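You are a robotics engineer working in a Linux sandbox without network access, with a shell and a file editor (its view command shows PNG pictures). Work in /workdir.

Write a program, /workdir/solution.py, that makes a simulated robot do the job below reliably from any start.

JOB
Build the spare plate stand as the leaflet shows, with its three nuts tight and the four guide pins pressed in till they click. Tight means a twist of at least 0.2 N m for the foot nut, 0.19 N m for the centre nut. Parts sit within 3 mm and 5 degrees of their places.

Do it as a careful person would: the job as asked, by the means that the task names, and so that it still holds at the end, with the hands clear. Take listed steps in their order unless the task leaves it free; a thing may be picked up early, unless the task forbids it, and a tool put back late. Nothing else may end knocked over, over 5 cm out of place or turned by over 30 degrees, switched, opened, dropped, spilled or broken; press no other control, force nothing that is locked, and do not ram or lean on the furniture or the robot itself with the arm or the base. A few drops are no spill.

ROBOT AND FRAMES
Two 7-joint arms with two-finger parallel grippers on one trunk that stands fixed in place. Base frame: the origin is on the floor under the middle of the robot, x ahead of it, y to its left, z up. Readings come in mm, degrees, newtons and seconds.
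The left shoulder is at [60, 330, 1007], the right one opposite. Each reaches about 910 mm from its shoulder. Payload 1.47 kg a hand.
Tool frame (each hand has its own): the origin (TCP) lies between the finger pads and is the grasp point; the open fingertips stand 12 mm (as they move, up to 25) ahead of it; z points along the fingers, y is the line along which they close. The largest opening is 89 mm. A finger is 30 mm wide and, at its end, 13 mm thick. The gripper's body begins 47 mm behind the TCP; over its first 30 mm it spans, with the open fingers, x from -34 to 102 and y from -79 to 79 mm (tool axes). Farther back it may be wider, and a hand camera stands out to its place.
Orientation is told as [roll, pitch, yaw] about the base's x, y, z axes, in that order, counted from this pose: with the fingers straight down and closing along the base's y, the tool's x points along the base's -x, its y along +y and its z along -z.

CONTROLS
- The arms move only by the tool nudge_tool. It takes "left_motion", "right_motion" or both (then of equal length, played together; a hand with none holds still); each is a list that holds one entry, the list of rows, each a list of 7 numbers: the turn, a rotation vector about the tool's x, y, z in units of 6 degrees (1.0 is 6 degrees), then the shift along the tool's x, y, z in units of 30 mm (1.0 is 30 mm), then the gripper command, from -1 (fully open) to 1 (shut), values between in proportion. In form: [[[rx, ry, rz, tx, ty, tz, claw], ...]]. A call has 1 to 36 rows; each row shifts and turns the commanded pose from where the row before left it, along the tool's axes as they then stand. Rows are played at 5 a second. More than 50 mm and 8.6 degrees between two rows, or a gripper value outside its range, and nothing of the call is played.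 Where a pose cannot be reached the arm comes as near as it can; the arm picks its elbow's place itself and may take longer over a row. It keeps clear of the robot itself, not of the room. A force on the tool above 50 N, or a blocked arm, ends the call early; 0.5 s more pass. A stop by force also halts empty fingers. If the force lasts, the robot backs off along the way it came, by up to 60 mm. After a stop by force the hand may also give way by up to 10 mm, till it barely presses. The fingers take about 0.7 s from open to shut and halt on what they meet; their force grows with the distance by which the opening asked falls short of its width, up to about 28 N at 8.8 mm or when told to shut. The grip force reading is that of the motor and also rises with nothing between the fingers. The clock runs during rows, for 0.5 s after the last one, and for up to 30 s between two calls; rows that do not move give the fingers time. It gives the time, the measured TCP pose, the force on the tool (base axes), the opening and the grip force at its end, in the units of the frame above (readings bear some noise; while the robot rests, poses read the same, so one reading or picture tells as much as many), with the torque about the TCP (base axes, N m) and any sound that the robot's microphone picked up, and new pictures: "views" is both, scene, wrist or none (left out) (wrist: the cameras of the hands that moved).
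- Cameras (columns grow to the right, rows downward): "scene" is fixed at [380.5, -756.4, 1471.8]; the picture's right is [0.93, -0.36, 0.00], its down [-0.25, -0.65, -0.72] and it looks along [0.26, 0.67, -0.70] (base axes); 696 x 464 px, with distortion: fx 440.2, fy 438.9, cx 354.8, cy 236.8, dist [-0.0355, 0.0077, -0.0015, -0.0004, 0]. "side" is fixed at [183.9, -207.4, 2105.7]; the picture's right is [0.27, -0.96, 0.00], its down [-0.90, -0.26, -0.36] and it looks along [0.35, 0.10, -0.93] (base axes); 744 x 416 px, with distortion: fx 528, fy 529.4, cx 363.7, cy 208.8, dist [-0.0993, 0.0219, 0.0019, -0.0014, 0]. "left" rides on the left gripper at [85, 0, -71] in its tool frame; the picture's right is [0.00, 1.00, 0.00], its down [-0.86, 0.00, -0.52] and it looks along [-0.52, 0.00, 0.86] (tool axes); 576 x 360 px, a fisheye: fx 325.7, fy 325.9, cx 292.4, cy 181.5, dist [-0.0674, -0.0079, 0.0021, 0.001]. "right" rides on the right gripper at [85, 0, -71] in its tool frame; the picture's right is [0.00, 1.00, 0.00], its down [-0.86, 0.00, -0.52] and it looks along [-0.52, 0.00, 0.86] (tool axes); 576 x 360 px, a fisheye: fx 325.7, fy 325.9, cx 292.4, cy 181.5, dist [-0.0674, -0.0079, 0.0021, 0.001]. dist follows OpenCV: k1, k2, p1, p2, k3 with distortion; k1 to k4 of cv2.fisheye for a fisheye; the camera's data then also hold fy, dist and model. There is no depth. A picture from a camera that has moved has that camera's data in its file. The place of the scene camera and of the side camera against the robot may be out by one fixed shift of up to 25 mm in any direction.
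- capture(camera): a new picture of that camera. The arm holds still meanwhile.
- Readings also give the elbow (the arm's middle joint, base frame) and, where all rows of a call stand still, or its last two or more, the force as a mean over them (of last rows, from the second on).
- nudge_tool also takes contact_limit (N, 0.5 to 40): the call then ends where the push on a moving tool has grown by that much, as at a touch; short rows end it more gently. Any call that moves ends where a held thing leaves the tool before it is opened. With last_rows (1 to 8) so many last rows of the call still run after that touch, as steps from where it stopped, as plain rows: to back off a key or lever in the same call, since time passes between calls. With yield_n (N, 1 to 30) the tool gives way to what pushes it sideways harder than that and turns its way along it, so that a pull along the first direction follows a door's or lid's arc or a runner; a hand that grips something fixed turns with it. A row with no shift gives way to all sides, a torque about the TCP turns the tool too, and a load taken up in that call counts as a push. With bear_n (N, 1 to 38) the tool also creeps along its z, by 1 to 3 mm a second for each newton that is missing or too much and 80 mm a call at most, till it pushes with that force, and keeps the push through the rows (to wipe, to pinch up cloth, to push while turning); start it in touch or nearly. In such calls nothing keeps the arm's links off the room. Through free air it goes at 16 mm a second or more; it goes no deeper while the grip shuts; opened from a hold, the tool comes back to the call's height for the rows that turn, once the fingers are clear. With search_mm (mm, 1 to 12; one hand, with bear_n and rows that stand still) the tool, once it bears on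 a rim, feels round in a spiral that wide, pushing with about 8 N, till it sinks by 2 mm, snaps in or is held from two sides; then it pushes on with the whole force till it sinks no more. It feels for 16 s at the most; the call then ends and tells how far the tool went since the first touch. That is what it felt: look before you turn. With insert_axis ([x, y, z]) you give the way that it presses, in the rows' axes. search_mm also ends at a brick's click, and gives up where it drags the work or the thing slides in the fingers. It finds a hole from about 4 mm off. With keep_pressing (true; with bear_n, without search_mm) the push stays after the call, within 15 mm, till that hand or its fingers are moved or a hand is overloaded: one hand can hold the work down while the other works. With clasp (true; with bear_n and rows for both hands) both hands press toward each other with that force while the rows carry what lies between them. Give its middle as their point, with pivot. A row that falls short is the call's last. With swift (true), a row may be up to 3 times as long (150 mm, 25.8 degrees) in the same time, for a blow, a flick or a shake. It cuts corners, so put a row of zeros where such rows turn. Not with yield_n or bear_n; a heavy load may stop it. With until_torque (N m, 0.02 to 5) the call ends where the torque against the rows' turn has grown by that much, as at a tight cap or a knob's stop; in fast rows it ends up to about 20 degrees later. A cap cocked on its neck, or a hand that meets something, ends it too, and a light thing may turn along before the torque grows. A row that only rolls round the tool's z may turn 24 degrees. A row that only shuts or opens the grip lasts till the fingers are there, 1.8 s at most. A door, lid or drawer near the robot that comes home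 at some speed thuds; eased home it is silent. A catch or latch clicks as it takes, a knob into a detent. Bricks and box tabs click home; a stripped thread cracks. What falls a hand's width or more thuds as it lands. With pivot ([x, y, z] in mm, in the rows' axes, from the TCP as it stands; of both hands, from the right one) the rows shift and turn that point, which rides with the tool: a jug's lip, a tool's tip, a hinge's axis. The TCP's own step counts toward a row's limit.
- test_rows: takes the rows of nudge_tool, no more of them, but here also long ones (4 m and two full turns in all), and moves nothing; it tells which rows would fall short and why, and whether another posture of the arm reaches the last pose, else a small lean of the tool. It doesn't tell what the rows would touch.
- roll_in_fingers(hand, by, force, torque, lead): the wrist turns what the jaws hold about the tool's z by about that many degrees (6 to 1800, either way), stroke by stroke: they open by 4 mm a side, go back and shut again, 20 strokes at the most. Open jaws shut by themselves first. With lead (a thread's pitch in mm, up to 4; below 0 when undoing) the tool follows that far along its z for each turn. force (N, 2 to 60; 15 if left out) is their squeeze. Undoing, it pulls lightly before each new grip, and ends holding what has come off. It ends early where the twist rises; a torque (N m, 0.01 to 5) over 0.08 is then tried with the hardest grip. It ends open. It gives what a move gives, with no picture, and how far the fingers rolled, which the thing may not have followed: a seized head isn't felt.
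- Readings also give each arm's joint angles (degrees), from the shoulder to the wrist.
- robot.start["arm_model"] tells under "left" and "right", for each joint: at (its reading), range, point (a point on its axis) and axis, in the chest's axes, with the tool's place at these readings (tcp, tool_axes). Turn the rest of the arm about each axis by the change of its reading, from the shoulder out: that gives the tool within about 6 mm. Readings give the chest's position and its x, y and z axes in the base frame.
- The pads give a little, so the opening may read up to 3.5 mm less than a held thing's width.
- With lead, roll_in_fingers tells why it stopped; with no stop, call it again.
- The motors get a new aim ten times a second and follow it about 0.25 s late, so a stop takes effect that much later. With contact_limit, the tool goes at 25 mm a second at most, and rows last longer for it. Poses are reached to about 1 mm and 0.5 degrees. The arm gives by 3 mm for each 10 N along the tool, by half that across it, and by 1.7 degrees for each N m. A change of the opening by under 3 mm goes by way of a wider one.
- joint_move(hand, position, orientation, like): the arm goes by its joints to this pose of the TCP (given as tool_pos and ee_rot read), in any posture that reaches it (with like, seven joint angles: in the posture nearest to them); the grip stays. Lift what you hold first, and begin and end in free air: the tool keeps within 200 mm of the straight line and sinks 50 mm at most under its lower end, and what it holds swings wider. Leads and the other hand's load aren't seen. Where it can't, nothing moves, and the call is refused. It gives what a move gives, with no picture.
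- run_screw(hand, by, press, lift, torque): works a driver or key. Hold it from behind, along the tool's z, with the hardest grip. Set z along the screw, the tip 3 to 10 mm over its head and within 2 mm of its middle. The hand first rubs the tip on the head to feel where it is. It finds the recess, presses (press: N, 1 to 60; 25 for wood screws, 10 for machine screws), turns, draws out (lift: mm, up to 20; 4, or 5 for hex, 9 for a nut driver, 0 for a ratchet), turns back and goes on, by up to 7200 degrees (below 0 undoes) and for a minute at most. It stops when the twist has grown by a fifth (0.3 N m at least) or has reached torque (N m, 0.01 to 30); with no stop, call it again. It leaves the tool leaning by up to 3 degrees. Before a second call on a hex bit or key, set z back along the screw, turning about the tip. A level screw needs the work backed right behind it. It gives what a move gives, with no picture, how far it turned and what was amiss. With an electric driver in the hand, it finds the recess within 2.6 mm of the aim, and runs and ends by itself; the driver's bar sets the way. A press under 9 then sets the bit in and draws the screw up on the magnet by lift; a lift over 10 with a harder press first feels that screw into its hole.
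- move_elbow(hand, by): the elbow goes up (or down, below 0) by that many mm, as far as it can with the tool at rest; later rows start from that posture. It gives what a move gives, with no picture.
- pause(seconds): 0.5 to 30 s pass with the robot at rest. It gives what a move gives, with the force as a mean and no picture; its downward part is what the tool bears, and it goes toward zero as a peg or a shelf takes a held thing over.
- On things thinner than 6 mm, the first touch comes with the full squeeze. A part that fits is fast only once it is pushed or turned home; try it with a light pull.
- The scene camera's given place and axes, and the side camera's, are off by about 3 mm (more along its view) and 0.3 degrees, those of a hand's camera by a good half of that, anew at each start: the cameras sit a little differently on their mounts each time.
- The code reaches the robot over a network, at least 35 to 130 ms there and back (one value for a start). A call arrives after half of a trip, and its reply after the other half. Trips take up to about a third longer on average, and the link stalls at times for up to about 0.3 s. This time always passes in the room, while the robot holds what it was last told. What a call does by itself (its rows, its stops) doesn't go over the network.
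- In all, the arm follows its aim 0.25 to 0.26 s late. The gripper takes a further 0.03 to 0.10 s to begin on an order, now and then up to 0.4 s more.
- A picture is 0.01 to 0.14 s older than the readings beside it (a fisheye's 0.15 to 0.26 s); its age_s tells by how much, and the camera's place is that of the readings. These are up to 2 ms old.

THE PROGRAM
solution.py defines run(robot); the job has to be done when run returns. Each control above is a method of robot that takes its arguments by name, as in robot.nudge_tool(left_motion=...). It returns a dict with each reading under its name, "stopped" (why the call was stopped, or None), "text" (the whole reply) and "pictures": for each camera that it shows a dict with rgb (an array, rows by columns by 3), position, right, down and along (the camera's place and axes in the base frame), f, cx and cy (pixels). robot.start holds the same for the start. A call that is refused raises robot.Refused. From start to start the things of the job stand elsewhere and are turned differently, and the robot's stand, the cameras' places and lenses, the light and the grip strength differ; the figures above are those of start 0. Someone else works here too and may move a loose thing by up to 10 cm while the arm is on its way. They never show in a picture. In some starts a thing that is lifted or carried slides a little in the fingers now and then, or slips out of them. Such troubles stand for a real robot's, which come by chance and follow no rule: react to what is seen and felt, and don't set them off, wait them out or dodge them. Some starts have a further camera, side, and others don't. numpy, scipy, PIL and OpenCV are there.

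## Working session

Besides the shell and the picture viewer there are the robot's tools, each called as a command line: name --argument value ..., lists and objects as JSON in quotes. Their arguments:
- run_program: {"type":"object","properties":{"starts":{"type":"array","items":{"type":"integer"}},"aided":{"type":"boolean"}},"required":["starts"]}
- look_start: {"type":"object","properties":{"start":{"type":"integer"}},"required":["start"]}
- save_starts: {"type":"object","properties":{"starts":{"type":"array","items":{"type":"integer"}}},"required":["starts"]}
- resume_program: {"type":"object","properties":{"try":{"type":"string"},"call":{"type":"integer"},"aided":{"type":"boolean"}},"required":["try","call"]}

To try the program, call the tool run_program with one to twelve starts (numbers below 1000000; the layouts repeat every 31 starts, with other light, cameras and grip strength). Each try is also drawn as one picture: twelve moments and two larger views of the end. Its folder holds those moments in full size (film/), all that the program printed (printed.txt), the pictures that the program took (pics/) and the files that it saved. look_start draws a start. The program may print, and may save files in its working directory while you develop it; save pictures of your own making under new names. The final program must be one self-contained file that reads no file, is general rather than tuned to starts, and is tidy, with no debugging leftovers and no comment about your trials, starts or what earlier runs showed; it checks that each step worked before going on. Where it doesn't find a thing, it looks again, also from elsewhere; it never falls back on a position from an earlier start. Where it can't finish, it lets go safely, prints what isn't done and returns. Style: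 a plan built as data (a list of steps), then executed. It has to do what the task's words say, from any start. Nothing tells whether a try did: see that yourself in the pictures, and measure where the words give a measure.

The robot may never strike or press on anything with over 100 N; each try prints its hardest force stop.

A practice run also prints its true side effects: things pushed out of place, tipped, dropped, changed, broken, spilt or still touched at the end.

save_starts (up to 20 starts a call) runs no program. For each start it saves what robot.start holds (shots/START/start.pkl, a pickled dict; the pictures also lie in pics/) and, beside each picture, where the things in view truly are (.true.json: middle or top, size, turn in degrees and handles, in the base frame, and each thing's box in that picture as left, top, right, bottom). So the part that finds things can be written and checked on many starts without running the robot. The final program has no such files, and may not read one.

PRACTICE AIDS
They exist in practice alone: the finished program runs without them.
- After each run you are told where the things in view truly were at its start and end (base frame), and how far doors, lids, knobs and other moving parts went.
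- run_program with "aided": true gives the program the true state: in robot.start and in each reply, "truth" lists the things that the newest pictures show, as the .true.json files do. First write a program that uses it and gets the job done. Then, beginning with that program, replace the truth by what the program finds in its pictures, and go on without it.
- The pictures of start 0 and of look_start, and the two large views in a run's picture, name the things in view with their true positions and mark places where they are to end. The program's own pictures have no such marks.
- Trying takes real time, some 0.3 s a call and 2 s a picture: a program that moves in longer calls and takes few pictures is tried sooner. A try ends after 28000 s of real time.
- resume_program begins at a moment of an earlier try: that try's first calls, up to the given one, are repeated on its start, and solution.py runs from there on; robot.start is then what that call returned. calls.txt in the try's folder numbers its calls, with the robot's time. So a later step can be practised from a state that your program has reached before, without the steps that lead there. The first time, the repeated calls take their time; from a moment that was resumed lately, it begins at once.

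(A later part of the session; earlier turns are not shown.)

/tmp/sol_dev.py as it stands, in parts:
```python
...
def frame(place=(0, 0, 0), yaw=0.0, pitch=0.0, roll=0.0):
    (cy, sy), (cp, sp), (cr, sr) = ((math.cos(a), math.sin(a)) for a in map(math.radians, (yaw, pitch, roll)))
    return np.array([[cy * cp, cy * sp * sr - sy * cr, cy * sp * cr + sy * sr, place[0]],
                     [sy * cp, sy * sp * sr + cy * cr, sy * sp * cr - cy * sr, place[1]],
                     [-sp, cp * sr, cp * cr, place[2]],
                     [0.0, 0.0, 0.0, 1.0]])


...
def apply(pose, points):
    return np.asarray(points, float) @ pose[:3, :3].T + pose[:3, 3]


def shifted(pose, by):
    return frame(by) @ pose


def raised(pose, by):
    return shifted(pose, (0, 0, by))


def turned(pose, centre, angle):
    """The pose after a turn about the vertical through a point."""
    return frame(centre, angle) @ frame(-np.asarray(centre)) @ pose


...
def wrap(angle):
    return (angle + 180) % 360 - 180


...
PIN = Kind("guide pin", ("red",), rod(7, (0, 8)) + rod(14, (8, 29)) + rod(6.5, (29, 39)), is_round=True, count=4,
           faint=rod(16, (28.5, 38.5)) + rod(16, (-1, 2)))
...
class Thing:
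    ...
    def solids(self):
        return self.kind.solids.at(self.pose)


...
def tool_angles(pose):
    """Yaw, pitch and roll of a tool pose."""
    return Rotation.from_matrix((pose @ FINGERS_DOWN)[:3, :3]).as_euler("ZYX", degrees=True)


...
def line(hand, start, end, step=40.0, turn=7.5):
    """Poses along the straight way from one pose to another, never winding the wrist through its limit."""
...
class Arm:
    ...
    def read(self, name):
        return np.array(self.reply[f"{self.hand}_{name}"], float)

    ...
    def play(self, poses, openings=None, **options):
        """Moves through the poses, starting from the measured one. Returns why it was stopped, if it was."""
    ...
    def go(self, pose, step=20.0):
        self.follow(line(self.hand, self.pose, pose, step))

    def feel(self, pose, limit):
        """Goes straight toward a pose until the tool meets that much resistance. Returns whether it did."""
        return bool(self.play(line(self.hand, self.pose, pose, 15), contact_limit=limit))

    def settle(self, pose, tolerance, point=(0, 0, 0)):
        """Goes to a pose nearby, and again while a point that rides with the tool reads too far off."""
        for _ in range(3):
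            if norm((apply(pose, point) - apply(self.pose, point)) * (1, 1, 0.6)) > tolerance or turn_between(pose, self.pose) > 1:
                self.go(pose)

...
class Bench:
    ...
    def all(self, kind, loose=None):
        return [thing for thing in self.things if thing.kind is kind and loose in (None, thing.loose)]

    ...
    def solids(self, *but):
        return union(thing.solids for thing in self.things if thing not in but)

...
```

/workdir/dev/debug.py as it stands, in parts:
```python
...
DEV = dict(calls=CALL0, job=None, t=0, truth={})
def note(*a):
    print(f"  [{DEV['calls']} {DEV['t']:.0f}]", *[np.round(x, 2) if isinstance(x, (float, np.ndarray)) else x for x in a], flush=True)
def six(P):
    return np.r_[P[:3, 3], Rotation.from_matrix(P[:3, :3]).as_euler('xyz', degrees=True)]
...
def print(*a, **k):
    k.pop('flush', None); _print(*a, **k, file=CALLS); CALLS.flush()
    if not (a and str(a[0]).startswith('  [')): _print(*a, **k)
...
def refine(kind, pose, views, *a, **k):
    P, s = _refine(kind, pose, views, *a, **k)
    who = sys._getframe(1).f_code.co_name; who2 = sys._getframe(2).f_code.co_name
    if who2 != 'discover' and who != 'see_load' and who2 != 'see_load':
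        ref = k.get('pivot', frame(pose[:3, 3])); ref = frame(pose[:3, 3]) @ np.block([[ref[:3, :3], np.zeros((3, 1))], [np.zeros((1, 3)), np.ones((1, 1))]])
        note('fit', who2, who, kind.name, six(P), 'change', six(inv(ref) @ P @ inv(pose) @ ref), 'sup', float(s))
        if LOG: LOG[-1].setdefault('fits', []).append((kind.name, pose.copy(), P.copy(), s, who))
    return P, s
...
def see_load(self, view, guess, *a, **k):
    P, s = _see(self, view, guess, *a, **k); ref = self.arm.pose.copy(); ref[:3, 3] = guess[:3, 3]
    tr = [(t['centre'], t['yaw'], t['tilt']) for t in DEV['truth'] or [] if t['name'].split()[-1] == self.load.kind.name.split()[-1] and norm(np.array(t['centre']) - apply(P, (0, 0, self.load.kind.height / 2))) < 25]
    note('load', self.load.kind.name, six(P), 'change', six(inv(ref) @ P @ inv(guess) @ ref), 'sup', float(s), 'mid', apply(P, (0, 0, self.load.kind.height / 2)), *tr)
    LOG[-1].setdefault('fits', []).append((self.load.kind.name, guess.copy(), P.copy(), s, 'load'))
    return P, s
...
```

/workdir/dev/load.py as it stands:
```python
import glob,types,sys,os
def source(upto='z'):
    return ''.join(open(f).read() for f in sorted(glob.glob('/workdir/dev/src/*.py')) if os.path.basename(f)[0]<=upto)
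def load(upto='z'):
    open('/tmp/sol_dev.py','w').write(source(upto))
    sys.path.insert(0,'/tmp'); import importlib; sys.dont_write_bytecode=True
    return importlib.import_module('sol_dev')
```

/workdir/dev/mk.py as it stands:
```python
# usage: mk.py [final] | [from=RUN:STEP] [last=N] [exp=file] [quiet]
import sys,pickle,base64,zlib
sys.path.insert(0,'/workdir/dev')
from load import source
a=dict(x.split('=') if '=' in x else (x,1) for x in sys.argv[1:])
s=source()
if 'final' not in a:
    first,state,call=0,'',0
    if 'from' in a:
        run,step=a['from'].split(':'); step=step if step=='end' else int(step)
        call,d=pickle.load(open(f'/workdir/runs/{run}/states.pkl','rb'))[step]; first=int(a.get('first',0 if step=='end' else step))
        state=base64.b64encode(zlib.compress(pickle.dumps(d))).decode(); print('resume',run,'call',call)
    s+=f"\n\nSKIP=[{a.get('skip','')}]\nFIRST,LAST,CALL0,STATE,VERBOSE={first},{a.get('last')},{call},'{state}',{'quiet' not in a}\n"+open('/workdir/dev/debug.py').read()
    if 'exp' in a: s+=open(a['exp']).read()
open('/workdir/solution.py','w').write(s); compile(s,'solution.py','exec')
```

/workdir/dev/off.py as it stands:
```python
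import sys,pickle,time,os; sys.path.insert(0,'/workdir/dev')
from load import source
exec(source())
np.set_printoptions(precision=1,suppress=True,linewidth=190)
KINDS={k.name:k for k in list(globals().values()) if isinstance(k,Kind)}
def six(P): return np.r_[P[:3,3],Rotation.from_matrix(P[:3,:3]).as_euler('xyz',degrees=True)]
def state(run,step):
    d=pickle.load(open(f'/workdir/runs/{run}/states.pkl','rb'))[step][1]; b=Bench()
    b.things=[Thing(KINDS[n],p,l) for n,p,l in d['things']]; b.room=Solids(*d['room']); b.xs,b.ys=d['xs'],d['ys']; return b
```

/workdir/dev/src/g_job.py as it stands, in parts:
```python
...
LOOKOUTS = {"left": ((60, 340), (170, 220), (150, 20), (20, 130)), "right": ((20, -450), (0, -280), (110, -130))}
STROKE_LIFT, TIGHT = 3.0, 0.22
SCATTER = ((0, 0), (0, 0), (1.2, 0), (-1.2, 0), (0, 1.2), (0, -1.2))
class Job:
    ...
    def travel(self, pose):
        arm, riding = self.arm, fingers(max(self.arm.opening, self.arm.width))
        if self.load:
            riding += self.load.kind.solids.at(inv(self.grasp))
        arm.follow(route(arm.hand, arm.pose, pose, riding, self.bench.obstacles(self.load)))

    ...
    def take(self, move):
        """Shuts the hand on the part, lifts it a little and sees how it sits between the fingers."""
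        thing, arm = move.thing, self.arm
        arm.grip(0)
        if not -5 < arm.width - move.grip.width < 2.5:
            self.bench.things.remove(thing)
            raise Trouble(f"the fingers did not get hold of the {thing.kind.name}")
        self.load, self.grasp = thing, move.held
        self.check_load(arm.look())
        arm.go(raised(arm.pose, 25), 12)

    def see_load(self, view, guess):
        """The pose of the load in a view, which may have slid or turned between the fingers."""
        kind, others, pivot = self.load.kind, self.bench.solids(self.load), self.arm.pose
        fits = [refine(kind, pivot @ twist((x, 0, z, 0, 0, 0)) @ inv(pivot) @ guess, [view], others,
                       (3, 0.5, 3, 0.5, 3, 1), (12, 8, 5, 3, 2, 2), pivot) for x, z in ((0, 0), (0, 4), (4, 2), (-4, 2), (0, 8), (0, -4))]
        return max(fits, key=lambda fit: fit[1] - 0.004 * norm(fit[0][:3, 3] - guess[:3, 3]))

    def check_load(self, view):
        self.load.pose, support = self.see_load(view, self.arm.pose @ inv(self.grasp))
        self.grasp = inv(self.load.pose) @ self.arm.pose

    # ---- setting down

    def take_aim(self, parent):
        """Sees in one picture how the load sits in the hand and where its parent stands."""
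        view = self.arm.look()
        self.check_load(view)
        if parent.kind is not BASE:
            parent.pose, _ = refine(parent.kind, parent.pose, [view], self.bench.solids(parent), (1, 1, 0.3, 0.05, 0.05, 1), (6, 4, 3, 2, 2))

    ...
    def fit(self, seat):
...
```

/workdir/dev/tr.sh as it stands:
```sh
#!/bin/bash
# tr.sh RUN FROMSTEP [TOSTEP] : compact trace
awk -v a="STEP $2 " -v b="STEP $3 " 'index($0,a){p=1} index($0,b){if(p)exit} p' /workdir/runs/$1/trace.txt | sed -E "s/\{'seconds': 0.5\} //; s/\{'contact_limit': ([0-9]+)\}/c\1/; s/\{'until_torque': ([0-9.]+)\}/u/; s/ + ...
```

View /tmp/a.png

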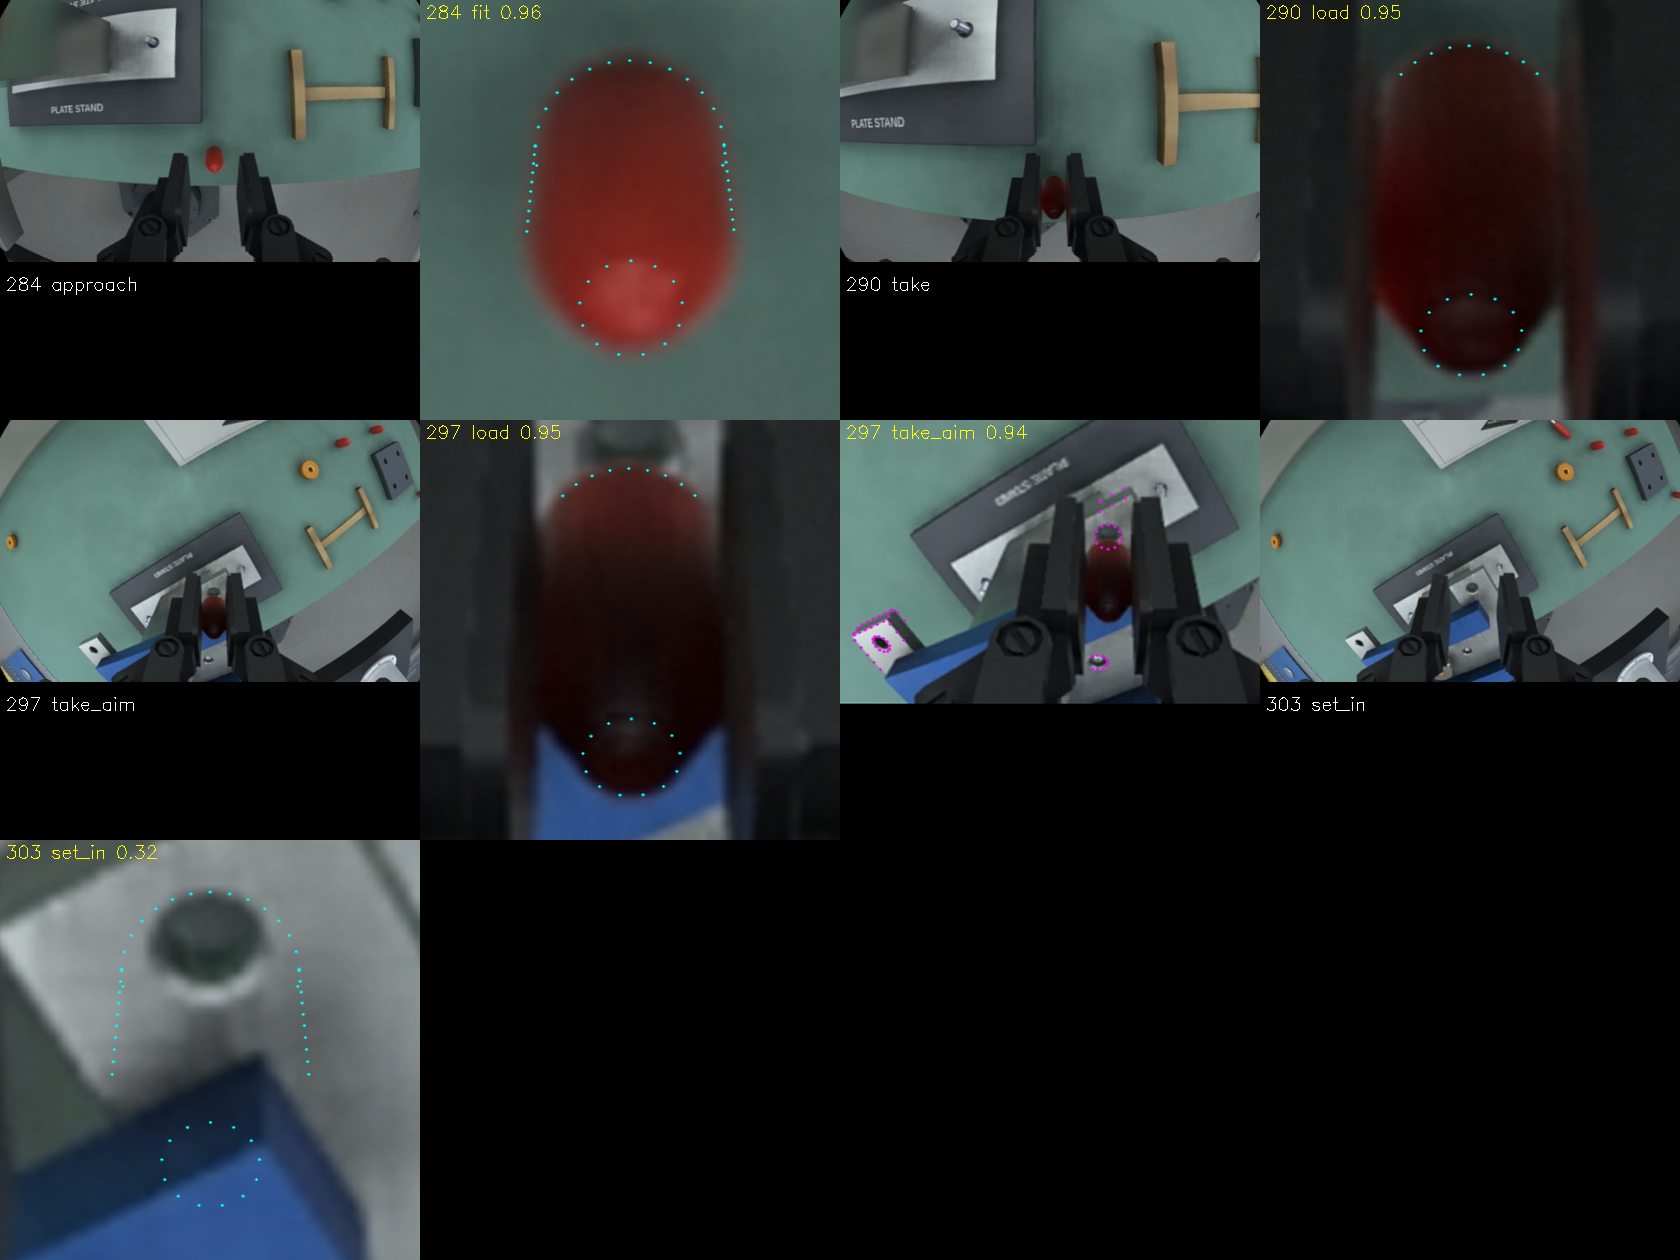

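```bash
cd /workdir && grep -n "heard" runs/018_start14/trace.txt | cut -c1-250; W=200 dev/tr.sh 018_start14 15 17 | sed -E 's/; the commanded.*//; s/chest axes.*//' | sed -n '18,60p' | grep -v "^ \["
```

```text
73:213 433.2 nudge r15  [536.4, -8.9, 1004.0] [0.4, 10.3, -87.3] F[0.7, -0.5, 1.1] T[0.04, 0.02, 0.02] w0.0 22.9 STOP row 14 (right): the held thing left the tool ['heard: thud']
180:300 549.8 nudge l1  [586.0, -143.0, 953.3] [0.1, 16.4, 148.9] F[0.7, 0.0, -0.1] T[0.0, 0.0, 0.0] w25.6 0.0  ['heard: thud']
246:349 605.2 nudge r2 {'contact_limit': 10} [480.8, -141.0, 971.6] [-0.1, 0.3, -155.2] F[1.0, 0.1, 0.5] T[-0.02, 0.0, -0.01] w0.0 23.1 STOP row 2 (right): contact; the commanded pose now lies on the row's line, as far along as the tool got ['heard: 
302:390 650.6 nudge r2 {'contact_limit': 10} [584.1, -17.7, 971.1] [-0.1, 0.3, -149.1] F[-0.4, 0.2, 1.0] T[0.01, 0.04, 0.02] w0.0 22.5 STOP row 2 (right): contact; the commanded pose now lies on the row's line, as far along as the tool got ['heard: s
358:431 699.0 nudge r2 {'contact_limit': 10} [484.6, -16.5, 971.8] [0.4, 0.1, -143.0] F[-0.2, -0.3, 0.3] T[-0.02, -0.01, 0.0] w0.0 22.8 STOP row 2 (right): contact; the commanded pose now lies on the row's line, as far along as the tool got ['heard: 
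336 592.9 pause r [472.0 -137.9 962.9] [0.0 -1.5 -166.6] F[-0.8 0.0 -0.2] T[-0.02 -0.01 0.03] w14.1 27.8 
338 594.2 r1 [469.6 -138.3 955.2] [0.1 -0.5 -166.1] F[-1.0 0.4 0.0] T[0.03 0.01 -0.03] w14.1 28.1 
339 595.5 r1 c8 [470.0 -138.5 948.3] [0.1 -0.6 -166.7] F[0.6 1.1 -1.7] T[-0.02 -0.01 0.01] w14.1 27.8 STOP row 1 (right): contact
340 596.3 r1 c10 [471.2 -138.3 948.3] [0.1 -0.5 -166.6] F[-3.3 -1.5 7.0] T[-0.01 0.09 -0.02] w14.1 28.4 
341 597.7 r1 [471.2 -138.3 948.3] [0.1 -0.6 -166.7] F[1.0 -0.4 0.0] T[-0.01 0.01 0.0] w25.1 0.1 
342 598.6 r2 [471.7 -139.2 982.9] [0.1 -0.5 -166.7] F[-0.1 0.1 0.9] T[0.01 0.01 -0.03] w25.1 0.0 
343 599.7 pause r [471.7 -139.0 982.5] [0.1 -0.6 -166.7] F[0.5 0.4 -0.1] T[0.02 0.01 0.01] w25.1 0.1 
345 601.2 r3 [479.7 -139.7 986.5] [-0.2 -0.3 -155.1] F[0.3 0.0 -0.9] T[0.0 0.01 0.03] w0.0 22.6 
346 602.0 r1 [480.7 -141.1 976.2] [0.2 0.0 -155.1] F[-0.4 -0.2 0.0] T[-0.01 -0.01 0.0] w0.0 22.6 
347 603.1 r2 c5 [480.9 -141.0 972.8] [0.1 0.0 -155.1] F[-0.6 0.8 0.9] T[0.03 0.02 0.04] w0.0 23.1 STOP row 2 (right): contact
348 603.9 r1 [481.0 -140.8 976.1] [0.2 0.1 -155.1] F[0.2 0.2 -0.3] T[-0.01 -0.04 -0.02] w0.0 23.0 
349 605.2 r2 c10 [480.8 -141.0 971.6] [-0.1 0.3 -155.2] F[1.0 0.1 0.5] T[-0.02 0.0 -0.01] w0.0 23.1 STOP row 2 (right): contact
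350 606.0 r1 [480.5 -141.1 974.5] [0.0 0.3 -155.1] F[0.3 -0.2 -0.3] T[-0.02 -0.03 0.01] w0.0 23.5 
351 607.2 r2 c15 [481.5 -139.7 968.3] [0.0 0.4 -155.1] F[-2.3 0.0 14.1] T[0.04 0.07 -0.02] w0.0 23.2 
352 607.9 r1 [481.4 -139.8 968.4] [-0.1 0.2 -155.1] F[-2.6 -1.7 10.0] T[0.04 0.07 0.03] w0.0 22.5 
353 608.9 r1 c20 [481.0 -139.9 968.0] [-0.1 0.8 -155.1] F[-3.6 -2.3 23.1] T[0.07 0.17 0.02] w0.0 23.5 
354 609.7 r1 [480.7 -140.8 968.2] [-0.1 0.6 -155.1] F[-3.7 -2.2 18.4] T[0.08 0.15 0.02] w0.0 22.9 
355 610.6 r1 c25 [480.9 -140.5 967.7] [0.1 0.4 -155.1] F[-5.7 -3.8 31.7] T[0.08 0.19 0.02] w0.0 22.5 
356 611.4 r1 [480.7 -140.5 967.5] [0.1 0.3 -155.1] F[-4.2 -3.2 28.1] T[0.08 0.18 0.04] w0.0 22.4 
357 612.3 r1 c30 [481.3 -140.2 967.3] [0.2 0.6 -155.1] F[-5.2 -3.4 40.5] T[0.11 0.18 0.06] w0.0 22.7 
358 613.1 r1 [480.8 -140.3 967.4] [0.1 0.4 -155.1] F[-4.9 -2.3 35.3] T[0.09 0.15 0.03] w0.0 22.4 
359 614.0 r1 c35 [481.8 -140.2 967.0] [0.2 0.3 -155.0] F[-7.7 -4.1 47.3] T[0.14 0.31 0.02] w0.0 21.8 
360 614.7 r1 [481.4 -140.1 967.1] [0.2 0.2 -155.0] F[-7.1 -4.3 45.0] T[0.14 0.22 0.02] w0.0 22.7 
361 615.7 r2 [477.0 -142.2 967.5] [-0.4 -1.5 -155.0] F[1.1 1.7 6.9] T[0.1 -0.04 -0.03] w0.0 22.8 
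```

```bash
cd /workdir && python - <<'EOF'
import pickle
L=pickle.load(open('runs/018_start14/views.pkl','rb'))
for e in L:
    if e['call']>=330 and e['truth']:
        print(e['call'],e['by'],[(t['centre'],t['tilt']) for t in e['truth'] if (t['name']=='guide pin' and t['centre'][2]>900) or t['name']=='nest carrier'])
print(L[-1]['truth'][0])
EOF
python - <<'EOF'
import cv2,numpy as np
ims=[cv2.imread(f'/workdir/runs/003_start6/pics/{n}_right.png') for n in ('009','011','007')]
cv2.imwrite('/tmp/a.png',np.vstack([cv2.resize(cv2.rotate(i,cv2.ROTATE_180)[60:],None,fx=2.2,fy=2.2,interpolation=cv2.INTER_CUBIC) for i in ims[:2]]))
EOF
```

```text
330 take [([530.0, -76.0, 911.0], 0)]
334 take_aim [([530.0, -76.0, 911.0], 0), ([481.0, -136.0, 956.0], 1)]
337 take_aim [([530.0, -76.0, 911.0], 0), ([480.0, -136.0, 943.0], 2)]
344 set_in [([530.0, -75.0, 911.0], 0), ([479.0, -137.0, 929.0], 1)]
364 approach [([530.0, -75.0, 911.0], 0), ([479.0, -137.0, 925.0], 1)]
370 take [([530.0, -75.0, 911.0], 0), ([479.0, -137.0, 925.0], 1)]
374 take_aim [([530.0, -75.0, 911.0], 0), ([582.0, -16.0, 951.0], 0), ([479.0, -137.0, 925.0], 1)]
377 take_aim [([530.0, -75.0, 911.0], 0), ([582.0, -14.0, 942.0], 0), ([479.0, -137.0, 925.0], 1)]
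385 set_in [([530.0, -75.0, 911.0], 0), ([582.0, -14.0, 929.0], 1), ([479.0, -137.0, 925.0], 1)]
405 approach [([530.0, -75.0, 911.0], 0), ([581.0, -14.0, 925.0], 2), ([479.0, -137.0, 925.0], 1)]
411 take [([530.0, -75.0, 911.0], 0), ([581.0, -14.0, 925.0], 2), ([479.0, -137.0, 925.0], 1)]
415 take_aim [([530.0, -75.0, 911.0], 0), ([482.0, -14.0, 953.0], 0), ([581.0, -14.0, 925.0], 2), ([479.0, -137.0, 925.0], 1)]
418 take_aim [([530.0, -75.0, 911.0], 0), ([483.0, -13.0, 943.0], 2), ([581.0, -14.0, 925.0], 2), ([479.0, -137.0, 925.0], 1)]
425 set_in [([530.0, -75.0, 911.0], 0), ([483.0, -13.0, 931.0], 5), ([581.0, -14.0, 925.0], 2), ([479.0, -136.0, 925.0], 1)]
{'name': 'stand column', 'centre': [530.0, -75.0, 821.0], 'size': [190.0, 56.0, 136.0], 'yaw': -90.0, 'tilt': 0, 'foot_top_z': [753.0, 889.0]}
```

View /tmp/a.png

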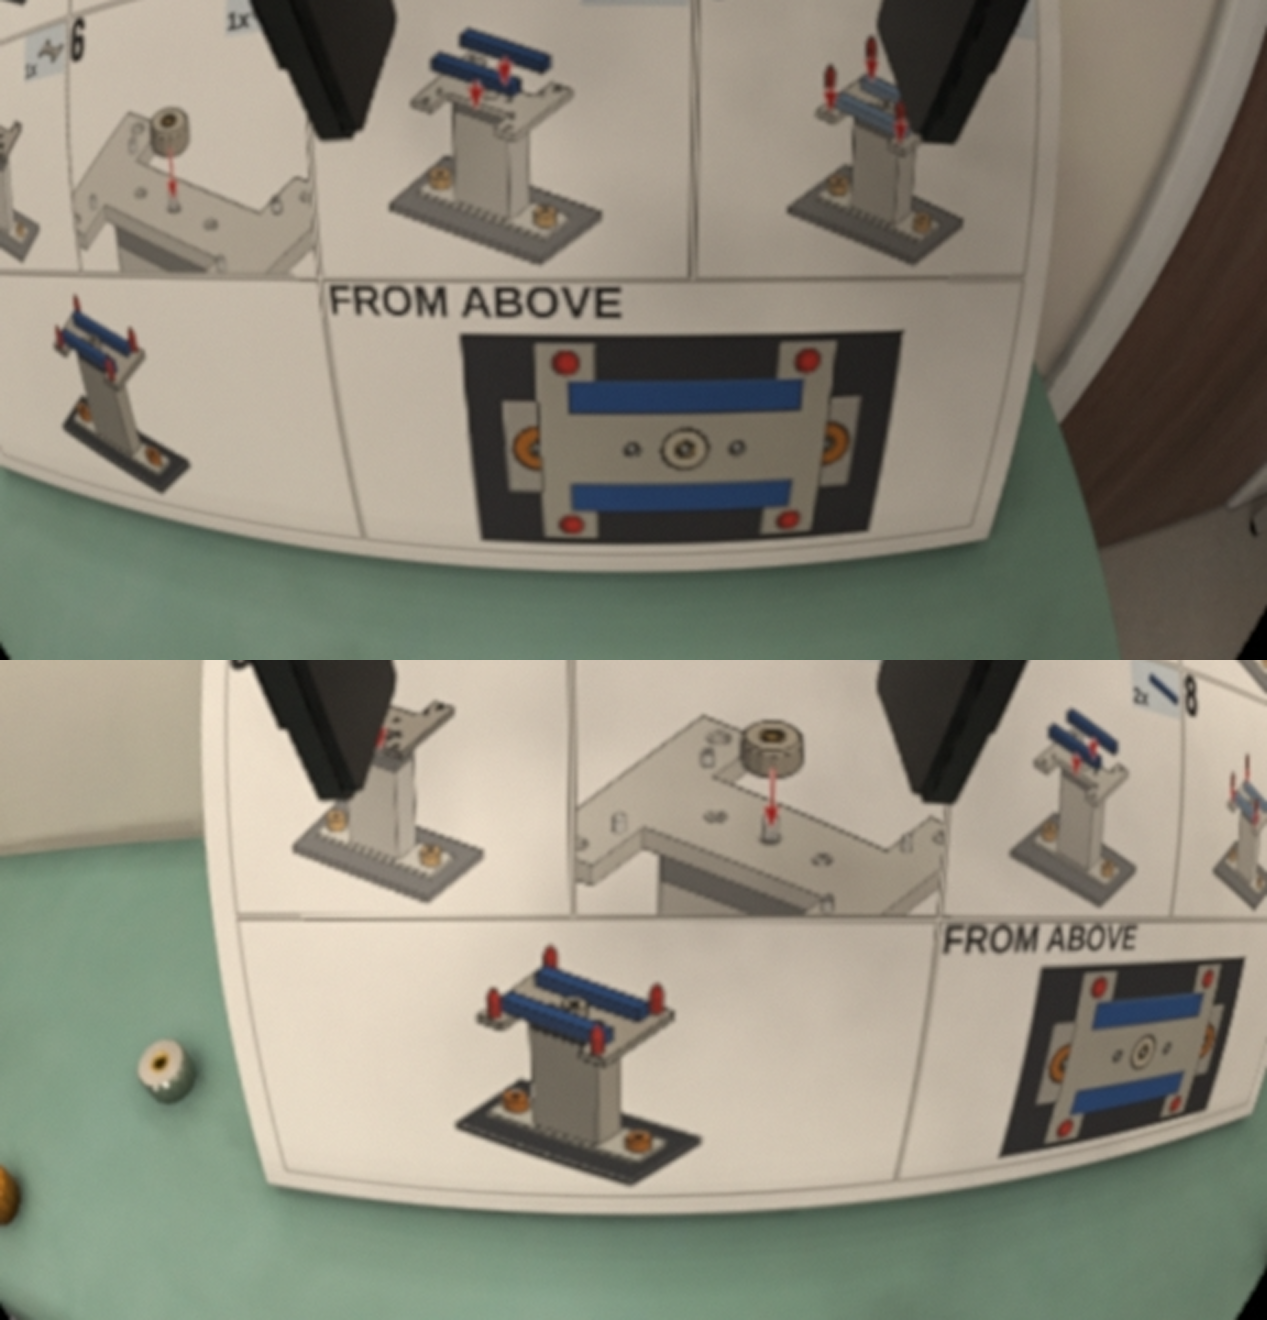

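```bash
cd /workdir && grep -o "heard.*" runs/018_start14/trace.txt; cat > dev/slips.py <<'EOF'
import sys,glob
exec(open('/workdir/dev/off.py').read())
N={'column':'stand column','slide':'stand slide','carrier':'nest carrier','rail':'nest rail','foot nut':'foot nut','centre nut':'centre nut','guide pin':'guide pin'}
for run in sys.argv[1:]:
    try: L=pickle.load(open(run+'/views.pkl','rb'))
    except Exception: continue
    ref=None
    for e in L:
        ld=[t for t in e['things'] if t[3]]
        if not ld or not e['truth']: ref=None; continue
        k=KINDS[ld[0][0]]; tr=[t for t in e['truth'] if t['name']==N[k.name]]
        if not tr: continue
        t=min(tr,key=lambda t:norm(t['centre']-e['pose'][:3,3])); rel=apply(inv(e['pose']),t['centre']); yaw=wrap(t['yaw']-tool_angles(e['pose'])[0])
        if e['by']=='take' or ref is None: ref=(rel,yaw,t['tilt']); continue
        d=rel-ref[0]
        if norm(d)>1.9 or abs(wrap(yaw-ref[1]))>2.5:
            print(run.split('/')[-1],e['call'],k.name,'tool',d,'world',e['pose'][:3,:3]@d,'lean %.0f'%tool_angles(e['pose'])[1],'yaw %.0f'%wrap(yaw-ref[1]),'tilt',ref[2],t['tilt']); ref=(rel,yaw,t['tilt'])
EOF
OMP_NUM_THREADS=1 python dev/slips.py runs/01[2-8]*
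```

```text
heard: thud']
heard: thud']
heard: snap']
heard: snap']
heard: snap']
013_start11 221 rail tool [-92.5  14.3  -0. ] world [-57.2  72.1  16.7] lean -10 yaw 154 tilt 85 0
013_start11 254 centre nut tool [-89.9  16.    1.4] world [-91.    7.6  -1.2] lean -0 yaw 138 tilt 75 0
013_start11 283 foot nut tool [-1.4  1.   0.9] world [ 0.3 -1.9 -0. ] lean -33 yaw 0 tilt 74 74
013_start11 288 foot nut tool [-86.1  18.6  -0.1] world [-88.    5.   -0.5] lean 0 yaw 156 tilt 74 0
017_start14 86 slide tool [-0.2 -0.7  4.3] world [ 0.7  0.2 -4.3] lean 1 yaw -0 tilt 0 1
018_start14 374 guide pin tool [-0.6 -0.8  2. ] world [-0.7  0.6 -2. ] lean 0 yaw -2 tilt 0 0
```

```bash
cd /workdir && python - <<'EOF'
def sub(f,a,b):
    s=open(f).read(); assert s.count(a)==1,(f,a,s.count(a)); open(f,'w').write(s.replace(a,b))
f='dev/src/g_job.py'
s=open(f).read()
a=s.index('    def see_load'); b=s.index('    # ---- setting down')
s=s[:a]+'''    def see_load(self, view, guess):
        """The pose of the load in a view. It may have slid down between the fingers or, less likely, shifted and turned."""
        kind, others, pose = self.load.kind, self.bench.solids(self.load), self.arm.pose
        pivot = frame(apply(pose, (0, 0, 15)), tool_angles(pose)[0])
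        fits = []
        for ahead, down, freedom, penalty in ((0, 0, SLIDING, 0), (0, 4, SLIDING, 0.01), (0, 9, SLIDING, 0.03),
                                              (0, 0, TURNING, 0.1), (4, 2, TURNING, 0.12), (-4, 2, TURNING, 0.12), (0, -5, TURNING, 0.12)):
            start = pivot @ frame((ahead, 0, -down)) @ inv(pivot) @ guess
            found, support = refine(kind, start, [view], others, freedom, (12, 8, 5, 3, 2, 2), pivot)
            fits.append((found, support - penalty))
        return max(fits, key=lambda fit: fit[1])

    def check_load(self, view):
        self.load.pose, support = self.see_load(view, self.arm.pose @ inv(self.first_grasp))
        self.grasp = inv(self.load.pose) @ self.arm.pose

'''+s[b:]
s=s.replace('''        self.load, self.grasp = thing, move.held
''','''        across = (inv(thing.pose) @ arm.pose @ inv(move.held))
        miss = inv(move.held) @ inv(thing.pose) @ arm.pose
        self.load, self.first_grasp = thing, move.held @ frame(miss[:3, 3] * (1, 0, 1), pitch=math.degrees(math.asin(miss[0, 2])))
''').replace('''        across = (inv(thing.pose) @ arm.pose @ inv(move.held))
''','')
s=s.replace("STROKE_LIFT, TIGHT","SLIDING, TURNING = (0.3, 0.5, 4, 0.3, 0.3, 0.7), (3, 0.5, 3, 0.5, 4, 1)\nSTROKE_LIFT, TIGHT")
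open(f,'w').write(s)
sub('dev/debug.py',"ref = self.arm.pose.copy(); ref[:3, 3] = guess[:3, 3]","ref = frame(guess[:3, 3], tool_angles(self.arm.pose)[0])")
EOF
cat > dev/x3.py <<'EOF'

def set_in_x(self, move, seat):
    arm, thing, parent = self.arm, self.load, self.bench.all(seat.parent)[0]
    inside = inv(parent.pose) @ move.goal
    def over(height, offset=(0, 0, 0)):
        g = parent.pose @ inside
        return turned(shifted(g, (*offset[:2], height)), g[:3, 3], offset[2]) @ self.grasp
    def err():
        return six(inv(parent.pose @ inside) @ arm.pose @ inv(self.grasp))[[3, 4, 5]], (arm.pose @ inv(self.grasp) - parent.pose @ inside)[:3, 3]
    def down(): return (-arm.pose[2, :3]).round(4).tolist()
    self.travel(over(seat.entry + 22)); self.take_aim(parent)
    for offset in TESTS[seat.kind.name]:
        arm.go(over(seat.entry + 9)); self.take_aim(parent)
        arm.settle(over(seat.entry + 4, offset), 0.7, inv(self.grasp)[:3, 3])
        note('TEST', seat.kind.name, offset, *err())
        arm.feel(over(max(seat.entry - 7, seat.proud - 1), offset), 5)
        note('felt', *err(), arm.force)
        if err()[1][2] > max(seat.proud + 1.5, seat.entry - 9):
            t = DEV['t']
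            arm.play([arm.pose] * 2, bear_n=7 if seat.kind is PIN else 10, search_mm=4, insert_axis=down())
            note('searched', DEV['t'] - t, *err(), arm.force, [l for l in arm.reply['text'].split('\n') if not l.startswith(('left', 'right', 'time', 'chest'))])
        arm.play([arm.pose], yield_n=1)
        note('yielded', *err(), arm.force)
        arm.play(line(arm.hand, arm.pose, raised(arm.pose, seat.entry + 9 - err()[1][2]), 6), yield_n=3)
        note('out', *err(), arm.force)
    set_in_0(self, move, seat)
set_in_0 = Job.set_in
Job.set_in = set_in_x
TESTS = {'slide': [(3, 0, 0), (0, 2.5, 0), (-2, -2, 2), (0, 0, -3)], 'carrier': [(3, 0, 0), (0, 2.5, 0), (0, 0, 3.5)],
         'centre nut': [(2.5, 0, 0), (0, -3, 0), (-2, 2, 0)], 'rail': [(2.5, 0, 0), (0, 2.5, 0), (0, 0, 2)], 'guide pin': [(2.5, 0, 0), (0, -3, 0), (-2, 2, 0)],
         'column': [(3, 0, 0), (0, 3, 0), (0, 0, 2)], 'foot nut': [(2.5, 0, 0), (0, -3, 0), (-2, 2, 0)]}
EOF
python dev/mk.py quiet skip=4,5,6,12,14 last=16 exp=dev/x3.py
```

```text
(no output)
```

run_program --starts '[45,47]' --aided true

```text
start 45: the program ran to its end; ended at 577 s after 330 calls; force stops 0; side effects: ps slide is still touched; ps carrier is still touched; picture: runs/019_start45/film.png
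truly, at the start (base frame, mm): stand column middle [734.0, 87.0, 808.0], turned -4.0 degrees; stand slide middle [574.0, 202.0, 785.0], turned 108.0 degrees; nest carrier middle [495.0, -324.0, 760.0], turned -85.0 degrees; nest rail middle [431.0, 143.0, 748.0], turned 106.0 degrees; nest rail middle [678.0, 340.0, 748.0], turned -2.0 degrees; foot nut middle [599.0, -306.0, 748.0], turned 14.0 degrees; foot nut middle [791.0, 197.0, 748.0], turned -79.0 degrees; centre nut middle [523.0, 102.0, 746.0], turned -154.0 degrees; guide pin middle [456.0, -539.0, 759.0], turned -127.0 degrees; guide pin middle [608.0, -468.0, 759.0], turned 89.0 degrees; guide pin middle [439.0, -199.0, 759.0], turned 62.0 degrees; guide pin middle [612.0, -378.0, 759.0], turned -98.0 degrees; stand base middle [530.0, -75.0, 757.0], turned -90.0 degrees; wooden rest middle [495.0, -324.0, 746.0], turned -85.0 degrees; parts holder middle [530.0, -480.0, 748.0], turned -90.0 degrees
truly, at the end (base frame, mm): stand column middle [530.0, -75.0, 821.0], turned -90.0 degrees; stand slide middle [531.0, -68.0, 911.0], turned 90.0 degrees; nest carrier middle [533.0, -60.0, 963.0], turned 85.0 degrees; nest rail middle [431.0, 143.0, 748.0], turned 106.0 degrees; nest rail middle [678.0, 340.0, 748.0], turned -2.0 degrees; foot nut middle [529.0, 3.0, 773.0], turned 58.0 degrees; foot nut middle [791.0, 197.0, 748.0], turned -79.0 degrees; centre nut middle [523.0, 102.0, 746.0], turned -154.0 degrees; guide pin middle [456.0, -539.0, 759.0], turned -127.0 degrees; guide pin middle [608.0, -468.0, 759.0], turned 89.0 degrees; guide pin middle [439.0, -199.0, 759.0], turned 62.0 degrees; guide pin middle [612.0, -378.0, 759.0], turned -98.0 degrees; stand base middle [530.0, -75.0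, 757.0], turned -90.0 degrees; wooden rest middle [495.0, -324.0, 746.0], turned -85.0 degrees; tin lid middle [430.0, 538.0, 757.0], turned -90.0 degrees; leaflet middle [784.0, -365.0, 873.0], turned -90.0 degrees
lay the carrier on the slide: the carrier does not go into its place
le: the carrier does not go into its place

During handling of the above exception, another exception occurred:

Traceback (most recent call last):
  File "solution.py", line 1419, in run
    (EXPERIMENT if 'EXPERIMENT' in globals() else _run)(Spy(robot))
    ~~~~~~~~~~~~~~~~~~~~~~~~~~~~~~~~~~~~~~~~~~~~~~~~~~~^^^^^^^^^^^^
  File "solution.py", line 1318, in run
    job.recover()
    ~~~~~~~~~~~^^
  File "solution.py", line 1208, in recover
    raise RuntimeError("holding")
RuntimeError: holding

END call 330 t 577 real 846 cpu 58

start 47: the program ran to its end; ended at 226 s after 131 calls; force stops 0; side effects: ps column is still touched; picture: runs/019_start47/film.png
truly, at the start (base frame, mm): stand column middle [675.0, 238.0, 808.0], turned -3.0 degrees; stand slide middle [716.0, 26.0, 785.0], turned -11.0 degrees; nest carrier middle [557.0, -340.0, 760.0], turned -89.0 degrees; nest rail middle [545.0, 306.0, 748.0], turned -177.0 degrees; nest rail middle [542.0, 117.0, 748.0], turned 96.0 degrees; foot nut middle [634.0, 109.0, 748.0], turned -36.0 degrees; foot nut middle [653.0, -331.0, 748.0], turned -68.0 degrees; centre nut middle [830.0, -41.0, 746.0], turned 35.0 degrees; guide pin middle [479.0, -230.0, 759.0], turned -74.0 degrees; guide pin middle [561.0, -644.0, 759.0], turned -49.0 degrees; guide pin middle [662.0, -506.0, 759.0], turned 44.0 degrees; guide pin middle [481.0, -475.0, 759.0], turned 72.0 degrees; wooden rest middle [557.0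, -340.0, 746.0], turned -89.0 degrees; stand base middle [580.0, -125.0, 757.0], turned -90.0 degrees
truly, at the end (base frame, mm): stand column middle [580.0, -125.0, 822.0], turned -90.0 degrees; stand slide middle [716.0, 26.0, 785.0], turned -11.0 degrees; nest carrier middle [557.0, -340.0, 760.0], turned -89.0 degrees; nest rail middle [545.0, 306.0, 748.0], turned -177.0 degrees; nest rail middle [542.0, 117.0, 748.0], turned 96.0 degrees; foot nut middle [634.0, 109.0, 748.0], turned -36.0 degrees; foot nut middle [653.0, -331.0, 748.0], turned -68.0 degrees; centre nut middle [830.0, -41.0, 746.0], turned 35.0 degrees; guide pin middle [479.0, -230.0, 759.0], turned -74.0 degrees; guide pin middle [561.0, -644.0, 759.0], turned -49.0 degrees; guide pin middle [662.0, -506.0, 759.0], turned 44.0 degrees; guide pin middle [481.0, -475.0, 759.0], turned 72.0 degrees; stand base middle [580.0, -125.0, 757.0], turned -90.0 degrees; wooden rest middle [557.0, -340.0, 746.0], turned -89.0 degrees; leaflet middle [806.0, -388.0, 873.0], turned -90.0 degrees; parts holder middle [580.0, -530.0, 748.0], turned -90.0 degrees
set the column on the base: the column does not go into its place
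ble: the column does not go into its place

During handling of the above exception, another exception occurred:

Traceback (most recent call last):
  File "solution.py", line 1419, in run
    (EXPERIMENT if 'EXPERIMENT' in globals() else _run)(Spy(robot))
    ~~~~~~~~~~~~~~~~~~~~~~~~~~~~~~~~~~~~~~~~~~~~~~~~~~~^^^^^^^^^^^^
  File "solution.py", line 1318, in run
    job.recover()
    ~~~~~~~~~~~^^
  File "solution.py", line 1208, in recover
    raise RuntimeError("holding")
RuntimeError: holding

END call 131 t 226 real 317 cpu 36
```

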